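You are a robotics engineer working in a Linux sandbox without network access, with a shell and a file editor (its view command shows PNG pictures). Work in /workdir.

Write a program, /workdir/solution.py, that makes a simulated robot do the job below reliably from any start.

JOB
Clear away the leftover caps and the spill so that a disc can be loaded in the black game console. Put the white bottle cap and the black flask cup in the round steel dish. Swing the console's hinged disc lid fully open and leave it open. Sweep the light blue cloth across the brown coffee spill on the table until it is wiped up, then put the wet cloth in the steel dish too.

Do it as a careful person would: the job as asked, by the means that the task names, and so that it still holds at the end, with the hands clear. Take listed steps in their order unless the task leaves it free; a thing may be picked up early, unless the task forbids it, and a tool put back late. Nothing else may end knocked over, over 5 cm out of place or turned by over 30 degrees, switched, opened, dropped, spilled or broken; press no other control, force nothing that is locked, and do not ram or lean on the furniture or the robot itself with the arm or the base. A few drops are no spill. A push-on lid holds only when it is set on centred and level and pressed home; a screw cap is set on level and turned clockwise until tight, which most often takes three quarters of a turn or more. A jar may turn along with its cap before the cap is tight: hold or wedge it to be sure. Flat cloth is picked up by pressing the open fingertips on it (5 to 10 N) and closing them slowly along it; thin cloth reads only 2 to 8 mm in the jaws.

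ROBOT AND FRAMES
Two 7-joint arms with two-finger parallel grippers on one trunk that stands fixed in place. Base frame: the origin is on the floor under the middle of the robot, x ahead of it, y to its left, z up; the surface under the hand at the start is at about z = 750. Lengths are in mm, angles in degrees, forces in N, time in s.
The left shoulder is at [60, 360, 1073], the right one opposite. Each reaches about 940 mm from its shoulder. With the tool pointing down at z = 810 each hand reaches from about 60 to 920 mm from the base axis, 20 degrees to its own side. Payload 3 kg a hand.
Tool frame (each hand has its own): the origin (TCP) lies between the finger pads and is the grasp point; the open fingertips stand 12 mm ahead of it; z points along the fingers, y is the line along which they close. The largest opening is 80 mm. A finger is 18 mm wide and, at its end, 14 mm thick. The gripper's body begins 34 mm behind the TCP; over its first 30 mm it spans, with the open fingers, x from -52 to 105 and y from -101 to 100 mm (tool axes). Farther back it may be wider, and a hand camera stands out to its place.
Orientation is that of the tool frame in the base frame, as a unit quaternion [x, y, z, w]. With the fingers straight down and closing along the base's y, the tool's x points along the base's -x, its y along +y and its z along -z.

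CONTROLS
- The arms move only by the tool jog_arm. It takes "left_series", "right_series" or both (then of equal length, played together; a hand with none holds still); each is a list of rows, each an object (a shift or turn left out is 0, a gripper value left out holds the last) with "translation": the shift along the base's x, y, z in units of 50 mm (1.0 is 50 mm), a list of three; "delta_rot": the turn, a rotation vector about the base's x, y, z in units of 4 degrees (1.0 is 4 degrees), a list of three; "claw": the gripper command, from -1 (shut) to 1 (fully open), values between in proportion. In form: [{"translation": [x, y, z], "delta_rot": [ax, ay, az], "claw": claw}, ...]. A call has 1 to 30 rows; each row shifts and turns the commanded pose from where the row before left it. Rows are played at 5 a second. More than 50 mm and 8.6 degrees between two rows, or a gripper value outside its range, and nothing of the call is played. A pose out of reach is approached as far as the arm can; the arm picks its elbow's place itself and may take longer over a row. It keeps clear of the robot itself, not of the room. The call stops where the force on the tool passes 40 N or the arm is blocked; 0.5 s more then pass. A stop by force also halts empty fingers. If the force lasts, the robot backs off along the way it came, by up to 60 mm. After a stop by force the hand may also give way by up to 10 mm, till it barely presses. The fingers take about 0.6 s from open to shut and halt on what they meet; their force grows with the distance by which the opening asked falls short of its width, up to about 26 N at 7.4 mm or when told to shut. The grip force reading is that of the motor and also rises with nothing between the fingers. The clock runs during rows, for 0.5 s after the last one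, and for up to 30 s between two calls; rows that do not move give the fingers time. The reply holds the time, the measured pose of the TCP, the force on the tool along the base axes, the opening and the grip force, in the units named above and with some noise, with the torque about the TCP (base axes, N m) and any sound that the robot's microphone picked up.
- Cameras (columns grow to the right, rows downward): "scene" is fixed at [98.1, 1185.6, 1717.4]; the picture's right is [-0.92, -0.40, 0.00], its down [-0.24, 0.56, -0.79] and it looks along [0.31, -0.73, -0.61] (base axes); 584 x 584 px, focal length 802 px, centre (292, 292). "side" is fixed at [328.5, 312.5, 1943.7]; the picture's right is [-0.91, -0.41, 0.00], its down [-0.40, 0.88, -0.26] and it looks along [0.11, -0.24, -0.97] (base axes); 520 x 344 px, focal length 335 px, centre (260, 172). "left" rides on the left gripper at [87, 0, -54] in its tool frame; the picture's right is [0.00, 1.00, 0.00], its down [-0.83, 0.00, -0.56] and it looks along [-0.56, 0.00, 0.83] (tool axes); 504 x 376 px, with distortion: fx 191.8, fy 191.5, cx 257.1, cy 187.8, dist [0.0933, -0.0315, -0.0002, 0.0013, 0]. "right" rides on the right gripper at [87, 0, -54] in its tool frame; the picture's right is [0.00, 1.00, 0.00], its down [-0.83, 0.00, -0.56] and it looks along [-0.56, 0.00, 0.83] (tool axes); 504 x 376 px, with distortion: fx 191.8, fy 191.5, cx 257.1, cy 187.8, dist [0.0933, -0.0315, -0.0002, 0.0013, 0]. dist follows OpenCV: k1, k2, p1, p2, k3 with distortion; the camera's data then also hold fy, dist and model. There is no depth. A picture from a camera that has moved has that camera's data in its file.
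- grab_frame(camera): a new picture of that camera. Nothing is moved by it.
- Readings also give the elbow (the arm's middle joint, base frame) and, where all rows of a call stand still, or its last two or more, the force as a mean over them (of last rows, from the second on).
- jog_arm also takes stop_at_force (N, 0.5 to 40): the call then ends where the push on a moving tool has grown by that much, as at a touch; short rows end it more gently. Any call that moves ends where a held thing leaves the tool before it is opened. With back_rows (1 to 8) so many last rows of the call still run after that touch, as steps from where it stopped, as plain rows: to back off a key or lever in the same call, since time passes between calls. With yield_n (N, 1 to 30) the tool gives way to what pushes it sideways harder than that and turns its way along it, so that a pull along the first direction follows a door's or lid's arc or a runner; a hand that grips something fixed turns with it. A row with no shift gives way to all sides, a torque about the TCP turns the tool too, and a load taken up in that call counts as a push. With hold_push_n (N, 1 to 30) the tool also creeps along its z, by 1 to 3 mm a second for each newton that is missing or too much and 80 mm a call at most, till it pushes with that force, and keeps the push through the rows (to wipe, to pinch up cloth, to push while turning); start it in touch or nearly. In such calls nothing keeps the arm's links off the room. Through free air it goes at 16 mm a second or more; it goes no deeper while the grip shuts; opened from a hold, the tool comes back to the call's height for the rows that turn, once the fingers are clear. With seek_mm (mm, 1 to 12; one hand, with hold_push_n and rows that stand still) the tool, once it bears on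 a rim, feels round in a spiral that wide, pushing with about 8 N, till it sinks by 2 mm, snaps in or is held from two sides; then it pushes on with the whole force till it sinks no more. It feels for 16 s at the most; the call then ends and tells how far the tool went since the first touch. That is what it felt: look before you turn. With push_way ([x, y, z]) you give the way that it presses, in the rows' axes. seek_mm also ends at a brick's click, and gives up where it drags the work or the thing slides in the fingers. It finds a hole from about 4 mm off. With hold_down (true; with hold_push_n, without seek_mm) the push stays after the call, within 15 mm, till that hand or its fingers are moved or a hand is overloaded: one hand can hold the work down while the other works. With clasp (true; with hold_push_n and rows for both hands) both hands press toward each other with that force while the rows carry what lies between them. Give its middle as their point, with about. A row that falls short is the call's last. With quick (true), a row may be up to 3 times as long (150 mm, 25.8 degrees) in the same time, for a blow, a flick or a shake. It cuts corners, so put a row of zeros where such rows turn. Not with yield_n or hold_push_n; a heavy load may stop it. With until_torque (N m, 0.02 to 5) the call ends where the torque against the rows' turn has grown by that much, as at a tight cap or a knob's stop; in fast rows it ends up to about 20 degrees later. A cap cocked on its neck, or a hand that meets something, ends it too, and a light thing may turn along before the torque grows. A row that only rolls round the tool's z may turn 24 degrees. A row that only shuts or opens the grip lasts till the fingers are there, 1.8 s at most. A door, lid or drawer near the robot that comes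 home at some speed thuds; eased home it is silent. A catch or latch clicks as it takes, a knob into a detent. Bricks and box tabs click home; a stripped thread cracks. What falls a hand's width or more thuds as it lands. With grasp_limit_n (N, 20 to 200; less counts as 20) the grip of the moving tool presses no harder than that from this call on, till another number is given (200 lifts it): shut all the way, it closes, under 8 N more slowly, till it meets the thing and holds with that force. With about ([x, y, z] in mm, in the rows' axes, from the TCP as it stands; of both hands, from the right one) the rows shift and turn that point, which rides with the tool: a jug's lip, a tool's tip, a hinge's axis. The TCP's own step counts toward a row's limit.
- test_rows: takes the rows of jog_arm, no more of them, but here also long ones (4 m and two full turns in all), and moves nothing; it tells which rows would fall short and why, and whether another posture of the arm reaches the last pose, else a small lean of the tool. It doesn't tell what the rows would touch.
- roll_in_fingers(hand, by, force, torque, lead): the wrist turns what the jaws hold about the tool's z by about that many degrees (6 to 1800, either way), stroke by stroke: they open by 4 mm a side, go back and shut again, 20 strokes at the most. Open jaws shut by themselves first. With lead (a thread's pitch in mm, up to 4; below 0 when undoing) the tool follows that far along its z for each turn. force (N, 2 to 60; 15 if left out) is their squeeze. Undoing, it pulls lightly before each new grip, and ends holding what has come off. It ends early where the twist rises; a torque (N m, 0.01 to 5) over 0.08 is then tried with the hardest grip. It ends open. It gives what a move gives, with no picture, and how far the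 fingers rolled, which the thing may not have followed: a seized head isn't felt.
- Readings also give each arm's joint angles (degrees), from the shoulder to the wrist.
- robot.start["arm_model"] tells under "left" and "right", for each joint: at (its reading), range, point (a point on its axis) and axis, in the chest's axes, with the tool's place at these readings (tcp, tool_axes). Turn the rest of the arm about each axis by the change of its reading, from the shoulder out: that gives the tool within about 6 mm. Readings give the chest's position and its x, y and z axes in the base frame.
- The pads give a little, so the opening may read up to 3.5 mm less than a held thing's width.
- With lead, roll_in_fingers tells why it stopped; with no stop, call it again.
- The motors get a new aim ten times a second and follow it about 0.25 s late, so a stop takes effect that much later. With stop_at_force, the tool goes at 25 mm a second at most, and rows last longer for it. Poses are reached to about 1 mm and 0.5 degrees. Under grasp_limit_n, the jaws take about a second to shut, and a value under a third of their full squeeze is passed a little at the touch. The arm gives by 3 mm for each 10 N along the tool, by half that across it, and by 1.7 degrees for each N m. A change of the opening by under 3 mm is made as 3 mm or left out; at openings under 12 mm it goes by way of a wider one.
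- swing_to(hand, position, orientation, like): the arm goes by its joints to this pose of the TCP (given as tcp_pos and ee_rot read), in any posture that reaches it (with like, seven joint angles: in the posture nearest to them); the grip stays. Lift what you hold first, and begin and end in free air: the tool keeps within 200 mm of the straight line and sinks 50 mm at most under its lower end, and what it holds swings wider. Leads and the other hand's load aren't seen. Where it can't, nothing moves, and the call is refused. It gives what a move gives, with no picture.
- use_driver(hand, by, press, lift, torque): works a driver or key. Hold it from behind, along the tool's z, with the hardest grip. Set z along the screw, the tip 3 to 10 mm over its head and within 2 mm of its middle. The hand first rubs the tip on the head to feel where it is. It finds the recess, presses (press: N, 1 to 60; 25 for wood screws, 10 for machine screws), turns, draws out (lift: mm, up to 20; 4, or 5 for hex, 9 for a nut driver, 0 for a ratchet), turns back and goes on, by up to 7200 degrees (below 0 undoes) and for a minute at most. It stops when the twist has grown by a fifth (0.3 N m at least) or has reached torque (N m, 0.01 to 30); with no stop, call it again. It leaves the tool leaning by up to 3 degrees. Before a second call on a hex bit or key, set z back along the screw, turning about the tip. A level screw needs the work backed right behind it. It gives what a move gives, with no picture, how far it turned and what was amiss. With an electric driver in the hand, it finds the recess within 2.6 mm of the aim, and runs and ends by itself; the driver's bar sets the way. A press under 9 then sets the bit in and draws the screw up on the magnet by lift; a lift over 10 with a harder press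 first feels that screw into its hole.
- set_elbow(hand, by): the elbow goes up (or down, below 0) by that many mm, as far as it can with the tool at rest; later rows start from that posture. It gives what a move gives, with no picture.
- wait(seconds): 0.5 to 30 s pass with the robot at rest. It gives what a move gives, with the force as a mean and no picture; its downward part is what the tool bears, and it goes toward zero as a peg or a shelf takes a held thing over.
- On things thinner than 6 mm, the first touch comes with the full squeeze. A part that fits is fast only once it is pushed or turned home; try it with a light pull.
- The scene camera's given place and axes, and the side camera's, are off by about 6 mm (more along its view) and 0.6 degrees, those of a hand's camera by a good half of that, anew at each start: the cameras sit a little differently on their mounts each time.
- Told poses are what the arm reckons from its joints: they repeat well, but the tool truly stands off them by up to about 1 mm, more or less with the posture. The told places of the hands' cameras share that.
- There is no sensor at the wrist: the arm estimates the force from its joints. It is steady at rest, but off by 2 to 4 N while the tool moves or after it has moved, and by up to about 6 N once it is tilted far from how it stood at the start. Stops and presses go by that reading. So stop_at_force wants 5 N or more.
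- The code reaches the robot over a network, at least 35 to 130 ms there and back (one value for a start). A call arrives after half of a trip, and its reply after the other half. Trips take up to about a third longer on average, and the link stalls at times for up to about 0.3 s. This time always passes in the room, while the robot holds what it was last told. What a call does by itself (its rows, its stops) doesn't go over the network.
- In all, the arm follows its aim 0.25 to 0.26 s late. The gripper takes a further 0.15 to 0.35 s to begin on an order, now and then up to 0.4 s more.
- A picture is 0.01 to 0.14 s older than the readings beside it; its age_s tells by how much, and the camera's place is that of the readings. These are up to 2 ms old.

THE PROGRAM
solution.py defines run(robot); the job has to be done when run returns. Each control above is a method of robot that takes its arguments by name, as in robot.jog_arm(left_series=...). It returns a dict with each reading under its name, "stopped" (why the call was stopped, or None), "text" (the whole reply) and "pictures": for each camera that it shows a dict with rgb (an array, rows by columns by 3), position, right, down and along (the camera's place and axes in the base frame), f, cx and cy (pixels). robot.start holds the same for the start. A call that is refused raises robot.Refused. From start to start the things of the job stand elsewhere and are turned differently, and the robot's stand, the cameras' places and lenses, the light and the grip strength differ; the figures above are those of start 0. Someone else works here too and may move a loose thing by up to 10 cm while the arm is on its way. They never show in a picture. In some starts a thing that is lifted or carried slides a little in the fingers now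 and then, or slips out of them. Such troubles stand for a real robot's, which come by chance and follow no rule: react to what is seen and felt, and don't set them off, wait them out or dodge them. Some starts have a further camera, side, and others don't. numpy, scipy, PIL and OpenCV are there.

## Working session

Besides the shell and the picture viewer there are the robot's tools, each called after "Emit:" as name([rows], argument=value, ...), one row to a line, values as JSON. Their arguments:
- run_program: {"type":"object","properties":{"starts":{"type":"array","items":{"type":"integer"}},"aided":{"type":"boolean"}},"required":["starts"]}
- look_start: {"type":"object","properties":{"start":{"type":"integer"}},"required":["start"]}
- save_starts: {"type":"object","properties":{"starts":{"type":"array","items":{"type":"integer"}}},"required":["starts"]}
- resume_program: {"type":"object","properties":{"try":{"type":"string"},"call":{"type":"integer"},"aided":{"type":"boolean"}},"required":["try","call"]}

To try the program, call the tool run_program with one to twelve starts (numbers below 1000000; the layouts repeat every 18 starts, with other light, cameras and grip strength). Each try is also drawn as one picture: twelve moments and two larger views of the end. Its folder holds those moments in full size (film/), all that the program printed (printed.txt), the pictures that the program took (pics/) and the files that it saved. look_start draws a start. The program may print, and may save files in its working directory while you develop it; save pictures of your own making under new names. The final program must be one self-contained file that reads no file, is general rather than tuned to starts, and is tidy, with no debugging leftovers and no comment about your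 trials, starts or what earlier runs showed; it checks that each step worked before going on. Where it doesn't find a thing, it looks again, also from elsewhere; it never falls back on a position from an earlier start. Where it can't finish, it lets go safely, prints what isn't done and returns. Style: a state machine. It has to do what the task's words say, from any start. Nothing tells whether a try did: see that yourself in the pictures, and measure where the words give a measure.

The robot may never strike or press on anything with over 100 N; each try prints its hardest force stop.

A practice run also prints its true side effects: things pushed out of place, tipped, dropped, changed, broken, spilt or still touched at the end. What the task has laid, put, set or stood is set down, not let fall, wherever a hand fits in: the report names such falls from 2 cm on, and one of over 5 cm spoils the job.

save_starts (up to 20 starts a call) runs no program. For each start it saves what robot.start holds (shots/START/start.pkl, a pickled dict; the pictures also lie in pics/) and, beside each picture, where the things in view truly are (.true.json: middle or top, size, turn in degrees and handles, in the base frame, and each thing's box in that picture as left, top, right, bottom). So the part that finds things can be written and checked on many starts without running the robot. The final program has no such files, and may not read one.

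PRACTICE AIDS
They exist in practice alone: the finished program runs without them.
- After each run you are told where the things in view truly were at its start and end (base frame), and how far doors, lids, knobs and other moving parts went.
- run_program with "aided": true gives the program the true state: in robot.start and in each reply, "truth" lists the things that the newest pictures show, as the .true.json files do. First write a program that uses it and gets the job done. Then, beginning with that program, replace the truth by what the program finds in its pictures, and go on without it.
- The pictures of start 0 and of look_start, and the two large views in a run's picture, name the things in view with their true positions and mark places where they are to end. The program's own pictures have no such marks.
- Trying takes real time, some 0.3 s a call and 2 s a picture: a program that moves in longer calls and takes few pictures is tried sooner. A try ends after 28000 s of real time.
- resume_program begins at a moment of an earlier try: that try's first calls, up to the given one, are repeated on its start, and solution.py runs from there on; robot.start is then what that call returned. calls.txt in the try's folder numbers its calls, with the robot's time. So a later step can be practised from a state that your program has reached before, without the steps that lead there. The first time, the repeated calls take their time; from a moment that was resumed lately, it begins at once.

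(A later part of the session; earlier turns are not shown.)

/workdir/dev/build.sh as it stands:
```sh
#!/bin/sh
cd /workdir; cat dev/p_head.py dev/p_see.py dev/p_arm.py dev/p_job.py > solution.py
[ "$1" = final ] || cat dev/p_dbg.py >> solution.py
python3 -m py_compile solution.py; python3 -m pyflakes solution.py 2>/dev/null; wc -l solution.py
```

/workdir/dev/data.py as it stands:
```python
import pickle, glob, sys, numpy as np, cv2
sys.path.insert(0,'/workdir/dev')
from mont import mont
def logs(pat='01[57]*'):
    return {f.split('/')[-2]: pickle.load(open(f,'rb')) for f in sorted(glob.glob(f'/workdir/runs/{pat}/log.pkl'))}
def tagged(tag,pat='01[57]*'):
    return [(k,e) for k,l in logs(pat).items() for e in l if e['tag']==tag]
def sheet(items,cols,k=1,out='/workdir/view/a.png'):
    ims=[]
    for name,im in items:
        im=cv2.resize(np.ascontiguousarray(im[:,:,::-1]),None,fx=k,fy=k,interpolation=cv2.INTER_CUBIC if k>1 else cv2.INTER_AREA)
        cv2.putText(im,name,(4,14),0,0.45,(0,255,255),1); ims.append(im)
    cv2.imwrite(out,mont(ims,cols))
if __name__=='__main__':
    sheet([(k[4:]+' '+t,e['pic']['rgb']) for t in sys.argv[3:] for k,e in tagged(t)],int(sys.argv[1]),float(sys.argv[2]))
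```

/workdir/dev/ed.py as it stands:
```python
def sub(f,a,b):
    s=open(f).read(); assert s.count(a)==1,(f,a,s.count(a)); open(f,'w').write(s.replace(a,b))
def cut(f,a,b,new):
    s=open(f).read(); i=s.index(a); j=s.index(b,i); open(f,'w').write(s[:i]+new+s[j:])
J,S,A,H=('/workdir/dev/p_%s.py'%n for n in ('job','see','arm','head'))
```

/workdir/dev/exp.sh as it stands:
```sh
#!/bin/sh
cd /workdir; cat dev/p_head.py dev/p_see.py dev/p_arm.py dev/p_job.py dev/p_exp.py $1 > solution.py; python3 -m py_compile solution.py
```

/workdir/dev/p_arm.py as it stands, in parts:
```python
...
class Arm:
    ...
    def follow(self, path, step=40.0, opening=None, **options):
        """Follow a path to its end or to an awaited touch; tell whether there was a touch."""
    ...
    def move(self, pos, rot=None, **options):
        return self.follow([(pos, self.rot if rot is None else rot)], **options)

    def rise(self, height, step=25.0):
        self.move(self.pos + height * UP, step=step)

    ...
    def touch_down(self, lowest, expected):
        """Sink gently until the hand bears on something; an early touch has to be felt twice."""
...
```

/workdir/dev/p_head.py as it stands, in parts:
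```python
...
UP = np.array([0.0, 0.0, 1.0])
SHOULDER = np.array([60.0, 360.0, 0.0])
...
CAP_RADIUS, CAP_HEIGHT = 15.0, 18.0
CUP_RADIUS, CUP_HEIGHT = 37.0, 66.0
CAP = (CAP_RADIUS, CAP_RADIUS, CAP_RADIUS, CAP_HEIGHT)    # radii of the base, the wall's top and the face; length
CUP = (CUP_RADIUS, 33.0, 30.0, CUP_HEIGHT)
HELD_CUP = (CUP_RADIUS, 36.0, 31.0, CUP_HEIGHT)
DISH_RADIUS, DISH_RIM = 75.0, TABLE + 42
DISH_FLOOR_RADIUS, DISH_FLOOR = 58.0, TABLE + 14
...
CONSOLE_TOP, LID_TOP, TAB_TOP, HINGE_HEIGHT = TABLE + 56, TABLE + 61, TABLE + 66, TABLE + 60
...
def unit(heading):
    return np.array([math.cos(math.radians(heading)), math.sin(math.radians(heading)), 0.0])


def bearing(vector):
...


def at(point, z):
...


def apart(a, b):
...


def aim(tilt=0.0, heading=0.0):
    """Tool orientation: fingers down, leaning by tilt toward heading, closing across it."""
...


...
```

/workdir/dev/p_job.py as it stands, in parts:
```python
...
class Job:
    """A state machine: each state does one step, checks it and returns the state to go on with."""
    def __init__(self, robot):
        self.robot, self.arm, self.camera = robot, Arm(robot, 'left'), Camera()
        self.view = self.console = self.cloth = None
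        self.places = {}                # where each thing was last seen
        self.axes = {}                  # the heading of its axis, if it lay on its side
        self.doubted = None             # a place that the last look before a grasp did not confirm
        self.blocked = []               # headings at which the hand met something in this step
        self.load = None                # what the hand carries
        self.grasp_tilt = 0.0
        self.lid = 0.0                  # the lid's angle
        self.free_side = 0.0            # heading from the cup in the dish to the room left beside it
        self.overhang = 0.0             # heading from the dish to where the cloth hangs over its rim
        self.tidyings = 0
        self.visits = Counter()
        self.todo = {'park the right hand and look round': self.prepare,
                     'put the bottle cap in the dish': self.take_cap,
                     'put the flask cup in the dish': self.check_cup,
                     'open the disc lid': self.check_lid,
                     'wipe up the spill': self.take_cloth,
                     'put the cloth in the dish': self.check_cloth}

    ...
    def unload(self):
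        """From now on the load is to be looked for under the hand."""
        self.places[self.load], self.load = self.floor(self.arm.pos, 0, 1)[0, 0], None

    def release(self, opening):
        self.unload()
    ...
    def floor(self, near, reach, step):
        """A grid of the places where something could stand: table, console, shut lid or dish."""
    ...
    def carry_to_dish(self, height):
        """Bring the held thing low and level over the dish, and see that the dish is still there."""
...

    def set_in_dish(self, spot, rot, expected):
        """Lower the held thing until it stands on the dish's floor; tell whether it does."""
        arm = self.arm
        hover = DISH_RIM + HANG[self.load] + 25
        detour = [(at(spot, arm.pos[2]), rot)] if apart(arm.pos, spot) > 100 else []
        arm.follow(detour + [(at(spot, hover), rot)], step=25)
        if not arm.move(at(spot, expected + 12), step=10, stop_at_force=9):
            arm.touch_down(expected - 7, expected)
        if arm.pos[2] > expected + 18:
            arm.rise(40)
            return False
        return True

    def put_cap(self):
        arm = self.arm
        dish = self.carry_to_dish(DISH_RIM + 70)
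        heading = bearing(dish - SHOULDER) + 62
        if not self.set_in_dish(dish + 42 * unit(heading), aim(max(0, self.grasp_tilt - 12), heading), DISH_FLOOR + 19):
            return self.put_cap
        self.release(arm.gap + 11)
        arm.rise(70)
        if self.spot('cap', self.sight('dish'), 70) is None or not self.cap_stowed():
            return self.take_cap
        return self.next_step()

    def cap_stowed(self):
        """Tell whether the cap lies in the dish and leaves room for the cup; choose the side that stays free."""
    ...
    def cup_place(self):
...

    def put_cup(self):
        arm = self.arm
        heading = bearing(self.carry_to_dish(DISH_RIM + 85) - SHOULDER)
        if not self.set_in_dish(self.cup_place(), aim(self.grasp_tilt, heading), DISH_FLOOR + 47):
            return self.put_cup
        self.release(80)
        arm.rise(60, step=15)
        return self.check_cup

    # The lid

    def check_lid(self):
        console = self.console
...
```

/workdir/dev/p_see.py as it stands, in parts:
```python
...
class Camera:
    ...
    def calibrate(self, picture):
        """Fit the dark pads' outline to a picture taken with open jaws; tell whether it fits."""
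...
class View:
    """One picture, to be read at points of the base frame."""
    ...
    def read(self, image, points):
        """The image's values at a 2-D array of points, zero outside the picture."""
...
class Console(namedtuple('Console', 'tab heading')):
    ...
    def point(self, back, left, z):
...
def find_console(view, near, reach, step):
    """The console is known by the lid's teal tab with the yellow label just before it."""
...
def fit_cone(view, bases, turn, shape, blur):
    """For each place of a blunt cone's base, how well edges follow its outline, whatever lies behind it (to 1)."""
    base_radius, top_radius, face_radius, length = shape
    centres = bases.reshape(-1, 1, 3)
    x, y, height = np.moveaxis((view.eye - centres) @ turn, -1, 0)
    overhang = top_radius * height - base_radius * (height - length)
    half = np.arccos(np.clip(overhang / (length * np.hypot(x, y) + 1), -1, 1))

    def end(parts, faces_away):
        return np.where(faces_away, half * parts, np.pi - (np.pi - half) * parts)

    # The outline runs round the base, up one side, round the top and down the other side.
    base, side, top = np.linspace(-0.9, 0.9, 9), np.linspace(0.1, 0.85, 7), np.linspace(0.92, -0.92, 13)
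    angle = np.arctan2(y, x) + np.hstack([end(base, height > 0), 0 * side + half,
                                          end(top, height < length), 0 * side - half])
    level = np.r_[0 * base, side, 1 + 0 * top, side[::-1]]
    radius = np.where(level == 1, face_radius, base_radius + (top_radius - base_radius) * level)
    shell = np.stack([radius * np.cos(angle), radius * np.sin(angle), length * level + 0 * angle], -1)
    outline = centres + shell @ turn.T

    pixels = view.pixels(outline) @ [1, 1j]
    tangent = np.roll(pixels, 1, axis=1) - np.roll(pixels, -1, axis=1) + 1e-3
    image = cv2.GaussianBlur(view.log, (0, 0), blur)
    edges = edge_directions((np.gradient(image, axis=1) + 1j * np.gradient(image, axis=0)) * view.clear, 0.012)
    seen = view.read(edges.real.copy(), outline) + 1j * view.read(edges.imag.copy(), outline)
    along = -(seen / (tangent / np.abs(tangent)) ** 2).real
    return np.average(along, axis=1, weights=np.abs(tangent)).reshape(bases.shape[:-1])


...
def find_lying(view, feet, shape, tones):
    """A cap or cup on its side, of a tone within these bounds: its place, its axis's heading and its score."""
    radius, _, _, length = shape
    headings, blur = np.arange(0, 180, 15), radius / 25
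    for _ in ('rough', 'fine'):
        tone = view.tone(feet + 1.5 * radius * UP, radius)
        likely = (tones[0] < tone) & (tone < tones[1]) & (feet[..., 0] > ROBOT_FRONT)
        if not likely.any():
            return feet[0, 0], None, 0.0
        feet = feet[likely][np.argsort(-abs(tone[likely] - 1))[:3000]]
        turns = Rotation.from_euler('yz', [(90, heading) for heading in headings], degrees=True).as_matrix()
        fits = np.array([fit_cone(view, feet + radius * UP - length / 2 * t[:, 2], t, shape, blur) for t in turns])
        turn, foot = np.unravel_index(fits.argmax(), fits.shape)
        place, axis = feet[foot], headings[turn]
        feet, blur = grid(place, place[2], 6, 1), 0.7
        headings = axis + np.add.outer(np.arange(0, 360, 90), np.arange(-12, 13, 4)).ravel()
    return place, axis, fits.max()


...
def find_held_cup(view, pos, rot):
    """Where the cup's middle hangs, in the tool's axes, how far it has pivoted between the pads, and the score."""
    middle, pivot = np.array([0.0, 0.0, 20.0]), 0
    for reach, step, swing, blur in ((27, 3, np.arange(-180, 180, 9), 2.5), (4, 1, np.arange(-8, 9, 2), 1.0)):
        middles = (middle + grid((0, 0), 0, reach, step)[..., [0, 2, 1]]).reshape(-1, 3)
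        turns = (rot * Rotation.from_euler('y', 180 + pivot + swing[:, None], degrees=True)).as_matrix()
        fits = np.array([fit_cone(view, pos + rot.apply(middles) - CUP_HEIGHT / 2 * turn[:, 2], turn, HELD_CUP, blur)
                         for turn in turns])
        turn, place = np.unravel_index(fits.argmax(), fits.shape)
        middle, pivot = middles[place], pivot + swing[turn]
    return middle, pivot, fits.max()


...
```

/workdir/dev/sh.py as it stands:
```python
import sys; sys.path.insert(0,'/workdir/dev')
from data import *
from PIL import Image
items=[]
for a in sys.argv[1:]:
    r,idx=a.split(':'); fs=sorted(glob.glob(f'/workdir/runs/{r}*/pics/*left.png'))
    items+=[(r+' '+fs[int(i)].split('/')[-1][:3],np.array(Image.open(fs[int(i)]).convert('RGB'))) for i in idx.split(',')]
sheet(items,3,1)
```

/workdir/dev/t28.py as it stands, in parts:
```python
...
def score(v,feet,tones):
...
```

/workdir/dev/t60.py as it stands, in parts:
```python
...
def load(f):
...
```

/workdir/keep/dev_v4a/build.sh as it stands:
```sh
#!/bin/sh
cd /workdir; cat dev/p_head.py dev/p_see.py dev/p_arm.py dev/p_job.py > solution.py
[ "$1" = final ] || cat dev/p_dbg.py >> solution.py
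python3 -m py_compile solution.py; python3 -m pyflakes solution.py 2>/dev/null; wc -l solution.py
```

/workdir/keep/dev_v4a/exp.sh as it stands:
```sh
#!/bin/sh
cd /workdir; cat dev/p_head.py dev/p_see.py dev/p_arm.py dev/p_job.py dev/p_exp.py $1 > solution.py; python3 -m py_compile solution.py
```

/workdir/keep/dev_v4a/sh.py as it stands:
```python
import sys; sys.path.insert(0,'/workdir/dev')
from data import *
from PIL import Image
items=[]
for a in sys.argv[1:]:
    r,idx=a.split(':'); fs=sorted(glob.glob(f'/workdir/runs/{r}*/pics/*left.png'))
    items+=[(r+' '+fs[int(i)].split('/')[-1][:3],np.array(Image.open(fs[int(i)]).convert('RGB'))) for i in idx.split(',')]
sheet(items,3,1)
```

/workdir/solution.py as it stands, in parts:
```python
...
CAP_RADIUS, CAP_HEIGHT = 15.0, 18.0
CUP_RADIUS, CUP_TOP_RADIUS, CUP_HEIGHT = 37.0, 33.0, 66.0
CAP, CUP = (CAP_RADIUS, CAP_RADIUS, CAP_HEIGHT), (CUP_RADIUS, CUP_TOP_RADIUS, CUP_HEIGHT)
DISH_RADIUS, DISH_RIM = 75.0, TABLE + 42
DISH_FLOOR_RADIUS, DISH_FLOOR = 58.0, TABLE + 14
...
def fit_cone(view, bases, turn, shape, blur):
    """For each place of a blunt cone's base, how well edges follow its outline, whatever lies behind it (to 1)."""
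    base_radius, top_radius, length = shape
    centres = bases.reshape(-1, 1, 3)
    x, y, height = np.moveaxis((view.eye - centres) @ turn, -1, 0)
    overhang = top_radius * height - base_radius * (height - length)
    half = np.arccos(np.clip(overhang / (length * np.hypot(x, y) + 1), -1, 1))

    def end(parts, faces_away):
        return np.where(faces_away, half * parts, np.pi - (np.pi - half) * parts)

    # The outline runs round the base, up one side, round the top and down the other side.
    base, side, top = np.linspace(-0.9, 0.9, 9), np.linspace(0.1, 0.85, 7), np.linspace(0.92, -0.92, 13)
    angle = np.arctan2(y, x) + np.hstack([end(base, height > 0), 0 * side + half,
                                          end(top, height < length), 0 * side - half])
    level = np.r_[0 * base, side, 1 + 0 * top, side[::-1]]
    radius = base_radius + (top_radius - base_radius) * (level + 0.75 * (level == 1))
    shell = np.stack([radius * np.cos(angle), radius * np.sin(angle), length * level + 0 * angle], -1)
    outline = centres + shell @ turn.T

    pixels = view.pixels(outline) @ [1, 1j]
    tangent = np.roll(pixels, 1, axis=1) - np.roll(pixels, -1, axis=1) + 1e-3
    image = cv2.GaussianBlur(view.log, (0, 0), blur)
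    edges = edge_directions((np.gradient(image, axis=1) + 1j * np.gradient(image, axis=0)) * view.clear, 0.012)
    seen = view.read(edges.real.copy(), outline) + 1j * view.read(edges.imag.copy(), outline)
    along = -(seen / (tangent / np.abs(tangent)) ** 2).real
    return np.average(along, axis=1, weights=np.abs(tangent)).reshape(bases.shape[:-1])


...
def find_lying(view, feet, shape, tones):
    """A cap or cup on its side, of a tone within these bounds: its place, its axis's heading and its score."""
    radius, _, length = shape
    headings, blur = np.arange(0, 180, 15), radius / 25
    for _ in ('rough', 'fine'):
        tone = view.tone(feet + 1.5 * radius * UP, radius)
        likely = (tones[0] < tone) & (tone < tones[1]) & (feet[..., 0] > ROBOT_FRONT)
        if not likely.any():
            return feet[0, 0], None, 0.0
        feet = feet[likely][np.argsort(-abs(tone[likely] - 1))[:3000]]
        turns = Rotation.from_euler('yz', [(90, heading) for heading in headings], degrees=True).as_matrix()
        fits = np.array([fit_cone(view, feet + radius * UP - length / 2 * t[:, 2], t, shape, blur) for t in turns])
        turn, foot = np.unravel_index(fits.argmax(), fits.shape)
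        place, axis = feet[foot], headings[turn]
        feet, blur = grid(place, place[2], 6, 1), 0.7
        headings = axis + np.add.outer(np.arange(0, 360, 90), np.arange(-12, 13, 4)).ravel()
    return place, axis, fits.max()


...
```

```bash
cd /workdir && python3 - <<'E'
exec(open('/workdir/dev/ed.py').read())
sub(S,"    base_radius, top_radius, face_radius, length = shape\n","    base_radius, top_radius, length = shape\n")
sub(S,"radius = np.where(level == 1, face_radius, base_radius + (top_radius - base_radius) * level)","radius = base_radius + (top_radius - base_radius) * (level + 0.75 * (level == 1))")
sub(S,"    radius, _, _, length = shape\n","    radius, _, length = shape\n")
sub(S,"HELD_CUP","CUP")
sub(H,"""CUP_RADIUS, CUP_HEIGHT = 37.0, 66.0
CAP = (CAP_RADIUS, CAP_RADIUS, CAP_RADIUS, CAP_HEIGHT)    # radii of the base, the wall's top and the face; length
CUP = (CUP_RADIUS, 33.0, 30.0, CUP_HEIGHT)
HELD_CUP = (CUP_RADIUS, 36.0, 31.0, CUP_HEIGHT)
""","""CUP_RADIUS, CUP_TOP_RADIUS, CUP_HEIGHT = 37.0, 33.0, 66.0
CAP, CUP = (CAP_RADIUS, CAP_RADIUS, CAP_HEIGHT), (CUP_RADIUS, CUP_TOP_RADIUS, CUP_HEIGHT)
""")
sub(S,'''"""Where the cup's middle hangs, in the tool's axes, how far it has pivoted between the pads, and the score."""''',
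 '''"""Where the held cup's middle is, in the tool's axes, and the hand's tilt at which it stands or lies square."""''')
sub(S,"    return middle, pivot, fits.max()\n","    return middle, (pivot + 45) % 90 - 45\n")
sub(J,"""        self.grasp_tilt = 0.0
""","""        self.grasp_tilt = 0.0
        self.early_touches = 0          # how often the load has met something on its way down
""")
sub(J,"""        self.places[self.load], self.load = self.floor(self.arm.pos, 0, 1)[0, 0], None
""","""        self.places[self.load] = self.floor(self.arm.pos, 0, 1)[0, 0]
        self.load, self.early_touches = None, 0
""")
a=open(J).read()
i=a.index("    def set_in_dish"); k=a.index("        self.release(arm.gap + 11)")
a=a[:i]+'''    def set_in_dish(self, pos, rot):
        """Lower the held thing until it bears on the dish's floor, with the hand near pos; tell whether it does."""
        arm = self.arm
        detour = [(at(pos, arm.pos[2]), rot)] if apart(arm.pos, pos) > 100 else []
        arm.follow(detour + [(pos + 55 * UP, rot)], step=25)
        if not arm.move(pos + 12 * UP, step=10, stop_at_force=9):
            arm.touch_down(pos[2] - 7, pos[2])
        if arm.pos[2] > pos[2] + 18 + 6 * self.early_touches:    # it may hang lower than it seems
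            self.early_touches += 1
            arm.rise(40)
            return False
        return True

    def put_cap(self):
        arm = self.arm
        dish = self.carry_to_dish(DISH_RIM + 70)
        heading = bearing(dish - SHOULDER) + 62
        rot = aim(max(0, self.grasp_tilt - 12), heading)
        if not self.set_in_dish(at(dish + 42 * unit(heading), DISH_FLOOR + 19), rot):
            return self.put_cap
'''+a[k:]
i=a.index("    def put_cup"); k=a.index("        self.release(80)\n        arm.rise(60, step=15)")
a=a[:i]+'''    def put_cup(self):
        """A cup that has slid in the fingers hangs lower and askew; it is then set down as it is seen to hang."""
        arm = self.arm
        heading = bearing(self.carry_to_dish(DISH_RIM + 92) - SHOULDER)
        pos, rot = self.cup_place() + 47 * UP, aim(self.grasp_tilt, heading)
        if arm.gap < 70 or self.early_touches:
            middle, tilt = find_held_cup(self.view, arm.pos, arm.rot)
            rot = aim(np.clip(tilt, -22, 30), heading)
            pos = self.cup_place() + CUP_HEIGHT / 2 * UP - rot.apply(middle)
        if not self.set_in_dish(pos, rot):
            return self.put_cup
'''+a[k:]
open(J,'w').write(a)
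E
grep -n "HANG" dev/p_job.py
cat > dev/e15.py <<'E'
def loadpic(f):
    p = json.load(open(f[:-3] + 'json')); p['rgb'] = np.array(Image.open(f).convert('RGB')); return p
def run(robot):
    job = Job(robot); arm = job.arm; arm.opening = 0
    s = '152' if arm.pos[0] > 345 else '148'; d = f'/workdir/runs/076_start{s}/pics/'
    job.camera.calibrate(loadpic(d + '004_left.png'))
    job.places['dish'] = np.array([357., -162, 0] if s == '152' else [290., -217, 0])
    job.places['cap'] = np.array([402., -163, 764] if s == '152' else [334., -232, 764]); job.cap_stowed()
    v = View(loadpic(d + '009_left.png'), job.camera, 80); job.console = find_console(v, np.array([710., 180, 0]), 200, .7)
    job.load, job.grasp_tilt = 'cup', 15; job.places['cup'] = job.console.point(80, 0, LID_TOP)
    for k in list(job.todo)[:2]: del job.todo[k]
    for k in list(job.todo)[1:]: del job.todo[k]
    job.prepare = job.put_cup
    s0 = job.set_in_dish
    def sid(pos, rot):
        r = s0(pos, rot); print('set', pos.round(), rot.as_euler('yzx', degrees=True).round(), arm.pos, arm.gap, r, job.cup_place().round(), [(t['centre'], t.get('tilt')) for t in robot.grab_frame(camera='left')['truth'] if t['name'] == 'flask cup']); return r
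    job.set_in_dish = sid
    job.run()
E
dev/exp.sh dev/e15.py
```

```text
6:HANG = {'cap': 16, 'cup': 52, 'cloth': 190}    # how far a carried thing hangs below the hand
171:            return at(beside, DISH_RIM + 60 + HANG['cloth']), aim(-6 + 12 * far, heading)
281:            level = max(arm.pos[2], DISH_RIM + 25 + HANG[self.load])
521:        self.arm.move(at(self.arm.pos, DISH_RIM + 60 + HANG['cloth']), step=20)
```

Emit:
resume_program(try="076_start152", call=38, aided=true)

```text
start 152: the program ran to its end; ended at 78 s after 13 calls; force stops 0; side effects: none; picture: runs/078_start152/film.png
truly, at the start (base frame, mm): bottle cap middle [750.0, 170.0, 819.0], turned -90.0 degrees; steel parts dish middle [357.0, -162.0, 771.0], turned -171.0 degrees; flask cup middle [820.0, 220.0, 844.0], turned -90.0 degrees; disc lid middle [796.0, 203.0, 809.0], turned to -0.0 degrees (shut 0.0, open 100.0); microfibre cloth middle [350.0, 428.0, 753.0], its own corners [[254.0, 511.0, 754.0], [266.0, 333.0, 753.0], [445.0, 345.0, 755.0], [434.0, 524.0, 753.0]], 100% lying open; alcohol bottle middle [527.0, -238.0, 846.0], turned -38.0 degrees; hook pick middle [545.0, -55.0, 758.0], turned 1.0 degrees; small glass dish middle [575.0, -145.0, 767.0], turned -90.0 degrees; wooden toothpick middle [515.0, -102.0, 751.0], turned 13.0 degrees; cotton bud middle [520.0, -8.0, 752.0], turned 17.0 degrees; console power plug middle [657.0, 52.0, 779.0], turned -90.0 degrees; torch button middle [495.0, 120.0, 770.0], slid to -0.0 (shut 0.0, open 2.0); console power button middle [722.0, 66.0, 807.0], slid to -0.0 (shut 0.0, open 2.0); console power cord middle [692.0, -4.0, 763.0]; pocket torch middle [495.0, 135.0, 760.0], turned -90.0 degrees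; power strip switch middle [772.0, -75.0, 783.0], turned to 12.0 degrees (shut -12.0, open 12.0)
truly, at the end (base frame, mm): bottle cap middle [400.0, -161.0, 773.0], turned -102.0 degrees; steel parts dish middle [358.0, -161.0, 771.0], turned -173.0 degrees; flask cup middle [347.0, -139.0, 797.0], turned -140.0 degrees; disc lid middle [796.0, 203.0, 809.0], turned to -0.0 degrees (shut 0.0, open 100.0); microfibre cloth middle [350.0, 428.0, 753.0], its own corners [[254.0, 511.0, 754.0], [266.0, 333.0, 753.0], [445.0, 345.0, 755.0], [434.0, 524.0, 753.0]], 100% lying open; flowered mug middle [559.0, -620.0, 802.0], turned -132.0 degrees; torch button middle [495.0, 120.0, 770.0], slid to -0.0 (shut 0.0, open 2.0); pocket torch middle [495.0, 135.0, 760.0], turned -90.0 degrees; console video plug middle [565.0, 247.0, 755.0], turned -140.0 degrees; alcohol bottle middle [527.0, -238.0, 846.0], turned -38.0 degrees; cotton bud middle [520.0, -8.0, 752.0], turned 17.0 degrees
truly, parts that move: disc lid turns from 0 (shut) to 100 (open) degrees: -0 at the start, -0 to -0 on the way, -0 at the end; torch button slides from 0 (shut) to 2 (open) mm: -0 at the start, -0 to -0 on the way, -0 at the end; console power button slides from 0 (shut) to 2 (open) mm: -0 at the start, -0 to -0 on the way, -0 at the end; power strip switch turns from -12 (shut) to 12 (open) degrees: 12 at the start, 12 to 12 on the way, 12 at the end; blue case lid turns from 0 (shut) to 178 (open) degrees: -0 at the start, -0 to -0 on the way, -0 at the end
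set [ 345. -138.  833.] [-158.  -60.    0.] [ 344.5 -139.2  840.4] 66.5 True [ 344. -138.  764.] [([346.0, -140.0, 800.0], 4)]
All done.
```

Emit:
resume_program(try="076_start148", call=55, aided=true)

```text
start 148: the program crashed; ended at 91 s after 0 calls; force stops 0; side effects: flask/cap is still touched; picture: runs/079_start148/film.png
truly, at the start (base frame, mm): bottle cap middle [750.0, 120.0, 819.0], turned -90.0 degrees; steel parts dish middle [290.0, -217.0, 771.0], turned 156.0 degrees; flask cup middle [820.0, 170.0, 844.0], turned -90.0 degrees; disc lid middle [796.0, 153.0, 809.0], turned to -0.0 degrees (shut 0.0, open 100.0); microfibre cloth middle [350.0, 378.0, 753.0], its own corners [[254.0, 461.0, 754.0], [266.0, 283.0, 753.0], [445.0, 295.0, 755.0], [434.0, 474.0, 753.0]], 100% lying open; alcohol bottle middle [582.0, -292.0, 846.0], turned -156.0 degrees; small glass dish middle [575.0, -195.0, 767.0], turned -90.0 degrees; hook pick middle [545.0, -105.0, 758.0], turned 1.0 degrees; wooden toothpick middle [515.0, -152.0, 751.0], turned 13.0 degrees; cotton bud middle [520.0, -58.0, 752.0], turned 17.0 degrees; console power plug middle [657.0, 2.0, 779.0], turned -90.0 degrees; console power cord middle [692.0, -54.0, 763.0]; console power button middle [722.0, 16.0, 807.0], slid to -0.0 (shut 0.0, open 2.0); console video plug middle [565.0, 197.0, 755.0], turned -140.0 degrees; torch button middle [495.0, 70.0, 770.0], slid to -0.0 (shut 0.0, open 2.0); power strip switch middle [772.0, -125.0, 783.0], turned to 12.0 degrees (shut -12.0, open 12.0)
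truly, at the end (base frame, mm): bottle cap middle [329.0, -222.0, 773.0], turned -109.0 degrees; steel parts dish middle [290.0, -217.0, 771.0], turned 156.0 degrees; flask cup middle [317.0, -280.0, 840.0], turned -161.0 degrees; disc lid middle [796.0, 153.0, 809.0], turned to -0.0 degrees (shut 0.0, open 100.0); microfibre cloth middle [350.0, 378.0, 753.0], its own corners [[254.0, 461.0, 754.0], [266.0, 283.0, 753.0], [445.0, 295.0, 755.0], [434.0, 474.0, 753.0]], 100% lying open; wooden toothpick middle [515.0, -152.0, 751.0], turned 13.0 degrees; hook pick middle [545.0, -105.0, 758.0], turned 1.0 degrees; alcohol bottle middle [582.0, -292.0, 846.0], turned -156.0 degrees; small glass dish middle [575.0, -195.0, 767.0], turned -90.0 degrees; cotton bud middle [520.0, -58.0, 752.0], turned 17.0 degrees; flowered mug middle [559.0, -670.0, 802.0], turned -131.0 degrees; pocket torch middle [495.0, 85.0, 760.0], turned -90.0 degrees; console power plug middle [657.0, 2.0, 779.0], turned -90.0 degrees; console power cord middle [692.0, -54.0, 763.0]
truly, parts that move: disc lid turns from 0 (shut) to 100 (open) degrees: -0 at the start, -0 to -0 on the way, -0 at the end; console power button slides from 0 (shut) to 2 (open) mm: -0 at the start, -0 to -0 on the way, -0 at the end; torch button slides from 0 (shut) to 2 (open) mm: -0 at the start, -0 to -0 on the way, -0 at the end; power strip switch turns from -12 (shut) to 12 (open) degrees: 12 at the start, 12 to 12 on the way, 12 at the end; blue case lid turns from 0 (shut) to 178 (open) degrees: -0 at the start, -0 to -0 on the way, -0 at the end; monitor power button slides from 0 (shut) to 2 (open) mm: -0 at the start, -0 to -0 on the way, -0 at the end
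Traceback (most recent call last):
  File "solution.py", line 1136, in run
    job.load, job.grasp_tilt = 'cup', 15; job.places['cup'] = job.console.point(80, 0, LID_TOP)
                                                              ^^^^^^^^^^^^^^^^^
AttributeError: 'NoneType' object has no attribute 'point'
```

```bash
cd /workdir && sed -i "s|    v = View(loadpic(d + '009_left.png').*|    job.console = Console(np.array([716., 203 if s == '152' else 153, 817]), 0)|; s|\[334., -232, 764\]|[329., -222, 764]|; s|for k in list(job.todo)\[1:\]: del job.todo\[k\]|pass|" dev/e15.py && dev/exp.sh dev/e15.py
```

```text
(no output)
```

Emit:
resume_program(try="076_start148", call=55, aided=true)

```text
start 148: the program ran to its end; ended at 315 s after 108 calls; force stops 0; side effects: none; picture: runs/080_start148/film.png
truly, at the start (base frame, mm): bottle cap middle [750.0, 120.0, 819.0], turned -90.0 degrees; steel parts dish middle [290.0, -217.0, 771.0], turned 156.0 degrees; flask cup middle [820.0, 170.0, 844.0], turned -90.0 degrees; disc lid middle [796.0, 153.0, 809.0], turned to -0.0 degrees (shut 0.0, open 100.0); microfibre cloth middle [350.0, 378.0, 753.0], its own corners [[254.0, 461.0, 754.0], [266.0, 283.0, 753.0], [445.0, 295.0, 755.0], [434.0, 474.0, 753.0]], 100% lying open; alcohol bottle middle [582.0, -292.0, 846.0], turned -156.0 degrees; small glass dish middle [575.0, -195.0, 767.0], turned -90.0 degrees; hook pick middle [545.0, -105.0, 758.0], turned 1.0 degrees; wooden toothpick middle [515.0, -152.0, 751.0], turned 13.0 degrees; cotton bud middle [520.0, -58.0, 752.0], turned 17.0 degrees; console power plug middle [657.0, 2.0, 779.0], turned -90.0 degrees; console power cord middle [692.0, -54.0, 763.0]; console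 power button middle [722.0, 16.0, 807.0], slid to -0.0 (shut 0.0, open 2.0); console video plug middle [565.0, 197.0, 755.0], turned -140.0 degrees; torch button middle [495.0, 70.0, 770.0], slid to -0.0 (shut 0.0, open 2.0); power strip switch middle [772.0, -125.0, 783.0], turned to 12.0 degrees (shut -12.0, open 12.0)
truly, at the end (base frame, mm): bottle cap middle [337.0, -215.0, 773.0], turned -127.0 degrees; steel parts dish middle [290.0, -217.0, 771.0], turned 156.0 degrees; flask cup middle [284.0, -192.0, 797.0], turned -152.0 degrees; disc lid middle [890.0, 153.0, 890.0], turned to 100.0 degrees (shut 0.0, open 100.0); microfibre cloth middle [292.0, -255.0, 787.0], its own corners [[321.0, -218.0, 767.0], [309.0, -312.0, 800.0], [332.0, -263.0, 774.0], [361.0, -249.0, 794.0]], 24% lying open; flowered mug middle [559.0, -670.0, 802.0], turned -131.0 degrees; torch button middle [495.0, 70.0, 770.0], slid to -0.0 (shut 0.0, open 2.0); pocket torch middle [495.0, 85.0, 760.0], turned -90.0 degrees; console video plug middle [565.0, 197.0, 755.0], turned -140.0 degrees; alcohol bottle middle [582.0, -292.0, 846.0], turned -156.0 degrees
truly, parts that move: disc lid turns from 0 (shut) to 100 (open) degrees: -0 at the start, -0 to 100 on the way, 100 at the end; console power button slides from 0 (shut) to 2 (open) mm: -0 at the start, -0 to -0 on the way, -0 at the end; torch button slides from 0 (shut) to 2 (open) mm: -0 at the start, -0 to -0 on the way, -0 at the end; power strip switch turns from -12 (shut) to 12 (open) degrees: 12 at the start, 12 to 12 on the way, 12 at the end; monitor screen turns from -3 (shut) to 12 (open) degrees: -0 at the start, -0 to -0 on the way, -0 at the end; monitor power button slides from 0 (shut) to 2 (open) mm: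 -0 at the start, -0 to -0 on the way, -0 at the end; disc spindle turns from 0 (shut) to 360 (open) degrees: 0 at the start, 0 to 0 on the way, 0 at the end; right thumb stick turns from 0 (shut) to 20 (open) degrees: 0 at the start, 0 to 0 on the way, 0 at the end
set [ 275. -182.  839.] [-162.  -68.    0.] [ 275.  -182.4  839.3] 57.1 True [ 280. -195.  764.] [([284.0, -205.0, 797.0], 0)]
fold_cloth: there is no room for the hand at the cloth
All done.
```

```bash
cd /workdir && ls runs/080_start148/pics | grep left.png | wc -l; python3 dev/sh.py 080_start148:-8,-7,-6,-5,-4,-3,-2,-1 076_start150:-1; python3 - <<'E'
from PIL import Image
im=Image.open('/workdir/view/a.png'); W,H=504,376
out=Image.new('RGB',(5*260,2*240))
for i in range(9):
    out.paste(im.crop((i%3*W+126,i//3*H+40,i%3*W+386,i//3*H+280)),(i%5*260,i//5*240))
out.save('/workdir/view/a.png')
E
```

```text
23
```

View /workdir/view/a.png

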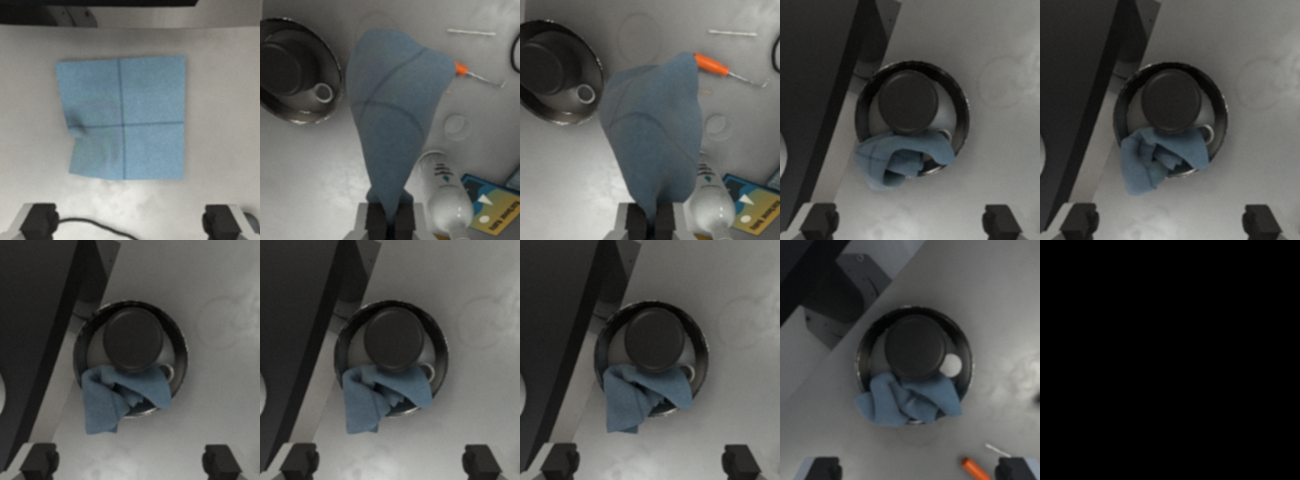

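```bash
cd /workdir && dev/build.sh final && awk 'length>120{print FILENAME": "FNR}' solution.py; cp solution.py keep/solution_v6_final.py; diff keep/solution_v5_final.py solution.py | head -90
```

```text
1086 solution.py
335a336,348
> def find_held_cup(view, pos, rot):
>     """Where the held cup's middle is, in the tool's axes, and the hand's tilt at which it stands or lies square."""
>     middle, pivot = np.array([0.0, 0.0, 20.0]), 0
>     for reach, step, swing, blur in ((27, 3, np.arange(-180, 180, 9), 2.5), (4, 1, np.arange(-8, 9, 2), 1.0)):
>         middles = (middle + grid((0, 0), 0, reach, step)[..., [0, 2, 1]]).reshape(-1, 3)
>         turns = (rot * Rotation.from_euler('y', 180 + pivot + swing[:, None], degrees=True)).as_matrix()
>         fits = np.array([fit_cone(view, pos + rot.apply(middles) - CUP_HEIGHT / 2 * turn[:, 2], turn, CUP, blur)
>                          for turn in turns])
>         turn, place = np.unravel_index(fits.argmax(), fits.shape)
>         middle, pivot = middles[place], pivot + swing[turn]
>     return middle, (pivot + 45) % 90 - 45
> 
> 
509a523
>         self.early_touches = 0          # how often the load has met something on its way down
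561c575,576
<         self.places[self.load], self.load = self.floor(self.arm.pos, 0, 1)[0, 0], None
---
>         self.places[self.load] = self.floor(self.arm.pos, 0, 1)[0, 0]
>         self.load, self.early_touches = None, 0
777,778c792,793
<     def set_in_dish(self, spot, rot, expected):
<         """Lower the held thing until it stands on the dish's floor; tell whether it does."""
---
>     def set_in_dish(self, pos, rot):
>         """Lower the held thing until it bears on the dish's floor, with the hand near pos; tell whether it does."""
780,785c795,800
<         hover = DISH_RIM + HANG[self.load] + 25
<         detour = [(at(spot, arm.pos[2]), rot)] if apart(arm.pos, spot) > 100 else []
<         arm.follow(detour + [(at(spot, hover), rot)], step=25)
<         if not arm.move(at(spot, expected + 12), step=10, stop_at_force=9):
<             arm.touch_down(expected - 7, expected)
<         if arm.pos[2] > expected + 18:
---
>         detour = [(at(pos, arm.pos[2]), rot)] if apart(arm.pos, pos) > 100 else []
>         arm.follow(detour + [(pos + 55 * UP, rot)], step=25)
>         if not arm.move(pos + 12 * UP, step=10, stop_at_force=9):
>             arm.touch_down(pos[2] - 7, pos[2])
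>         if arm.pos[2] > pos[2] + 18 + 6 * self.early_touches:    # it may hang lower than it seems
>             self.early_touches += 1
794c809,810
<         if not self.set_in_dish(dish + 42 * unit(heading), aim(max(0, self.grasp_tilt - 12), heading), DISH_FLOOR + 19):
---
>         rot = aim(max(0, self.grasp_tilt - 12), heading)
>         if not self.set_in_dish(at(dish + 42 * unit(heading), DISH_FLOOR + 19), rot):
864a881
>         """A cup that has slid in the fingers hangs lower and askew; it is then set down as it is seen to hang."""
866,867c883,889
<         heading = bearing(self.carry_to_dish(DISH_RIM + 85) - SHOULDER)
<         if not self.set_in_dish(self.cup_place(), aim(self.grasp_tilt, heading), DISH_FLOOR + 47):
---
>         heading = bearing(self.carry_to_dish(DISH_RIM + 92) - SHOULDER)
>         pos, rot = self.cup_place() + 47 * UP, aim(self.grasp_tilt, heading)
>         if arm.gap < 70 or self.early_touches:
>             middle, tilt = find_held_cup(self.view, arm.pos, arm.rot)
>             rot = aim(np.clip(tilt, -22, 30), heading)
>             pos = self.cup_place() + CUP_HEIGHT / 2 * UP - rot.apply(middle)
>         if not self.set_in_dish(pos, rot):
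```

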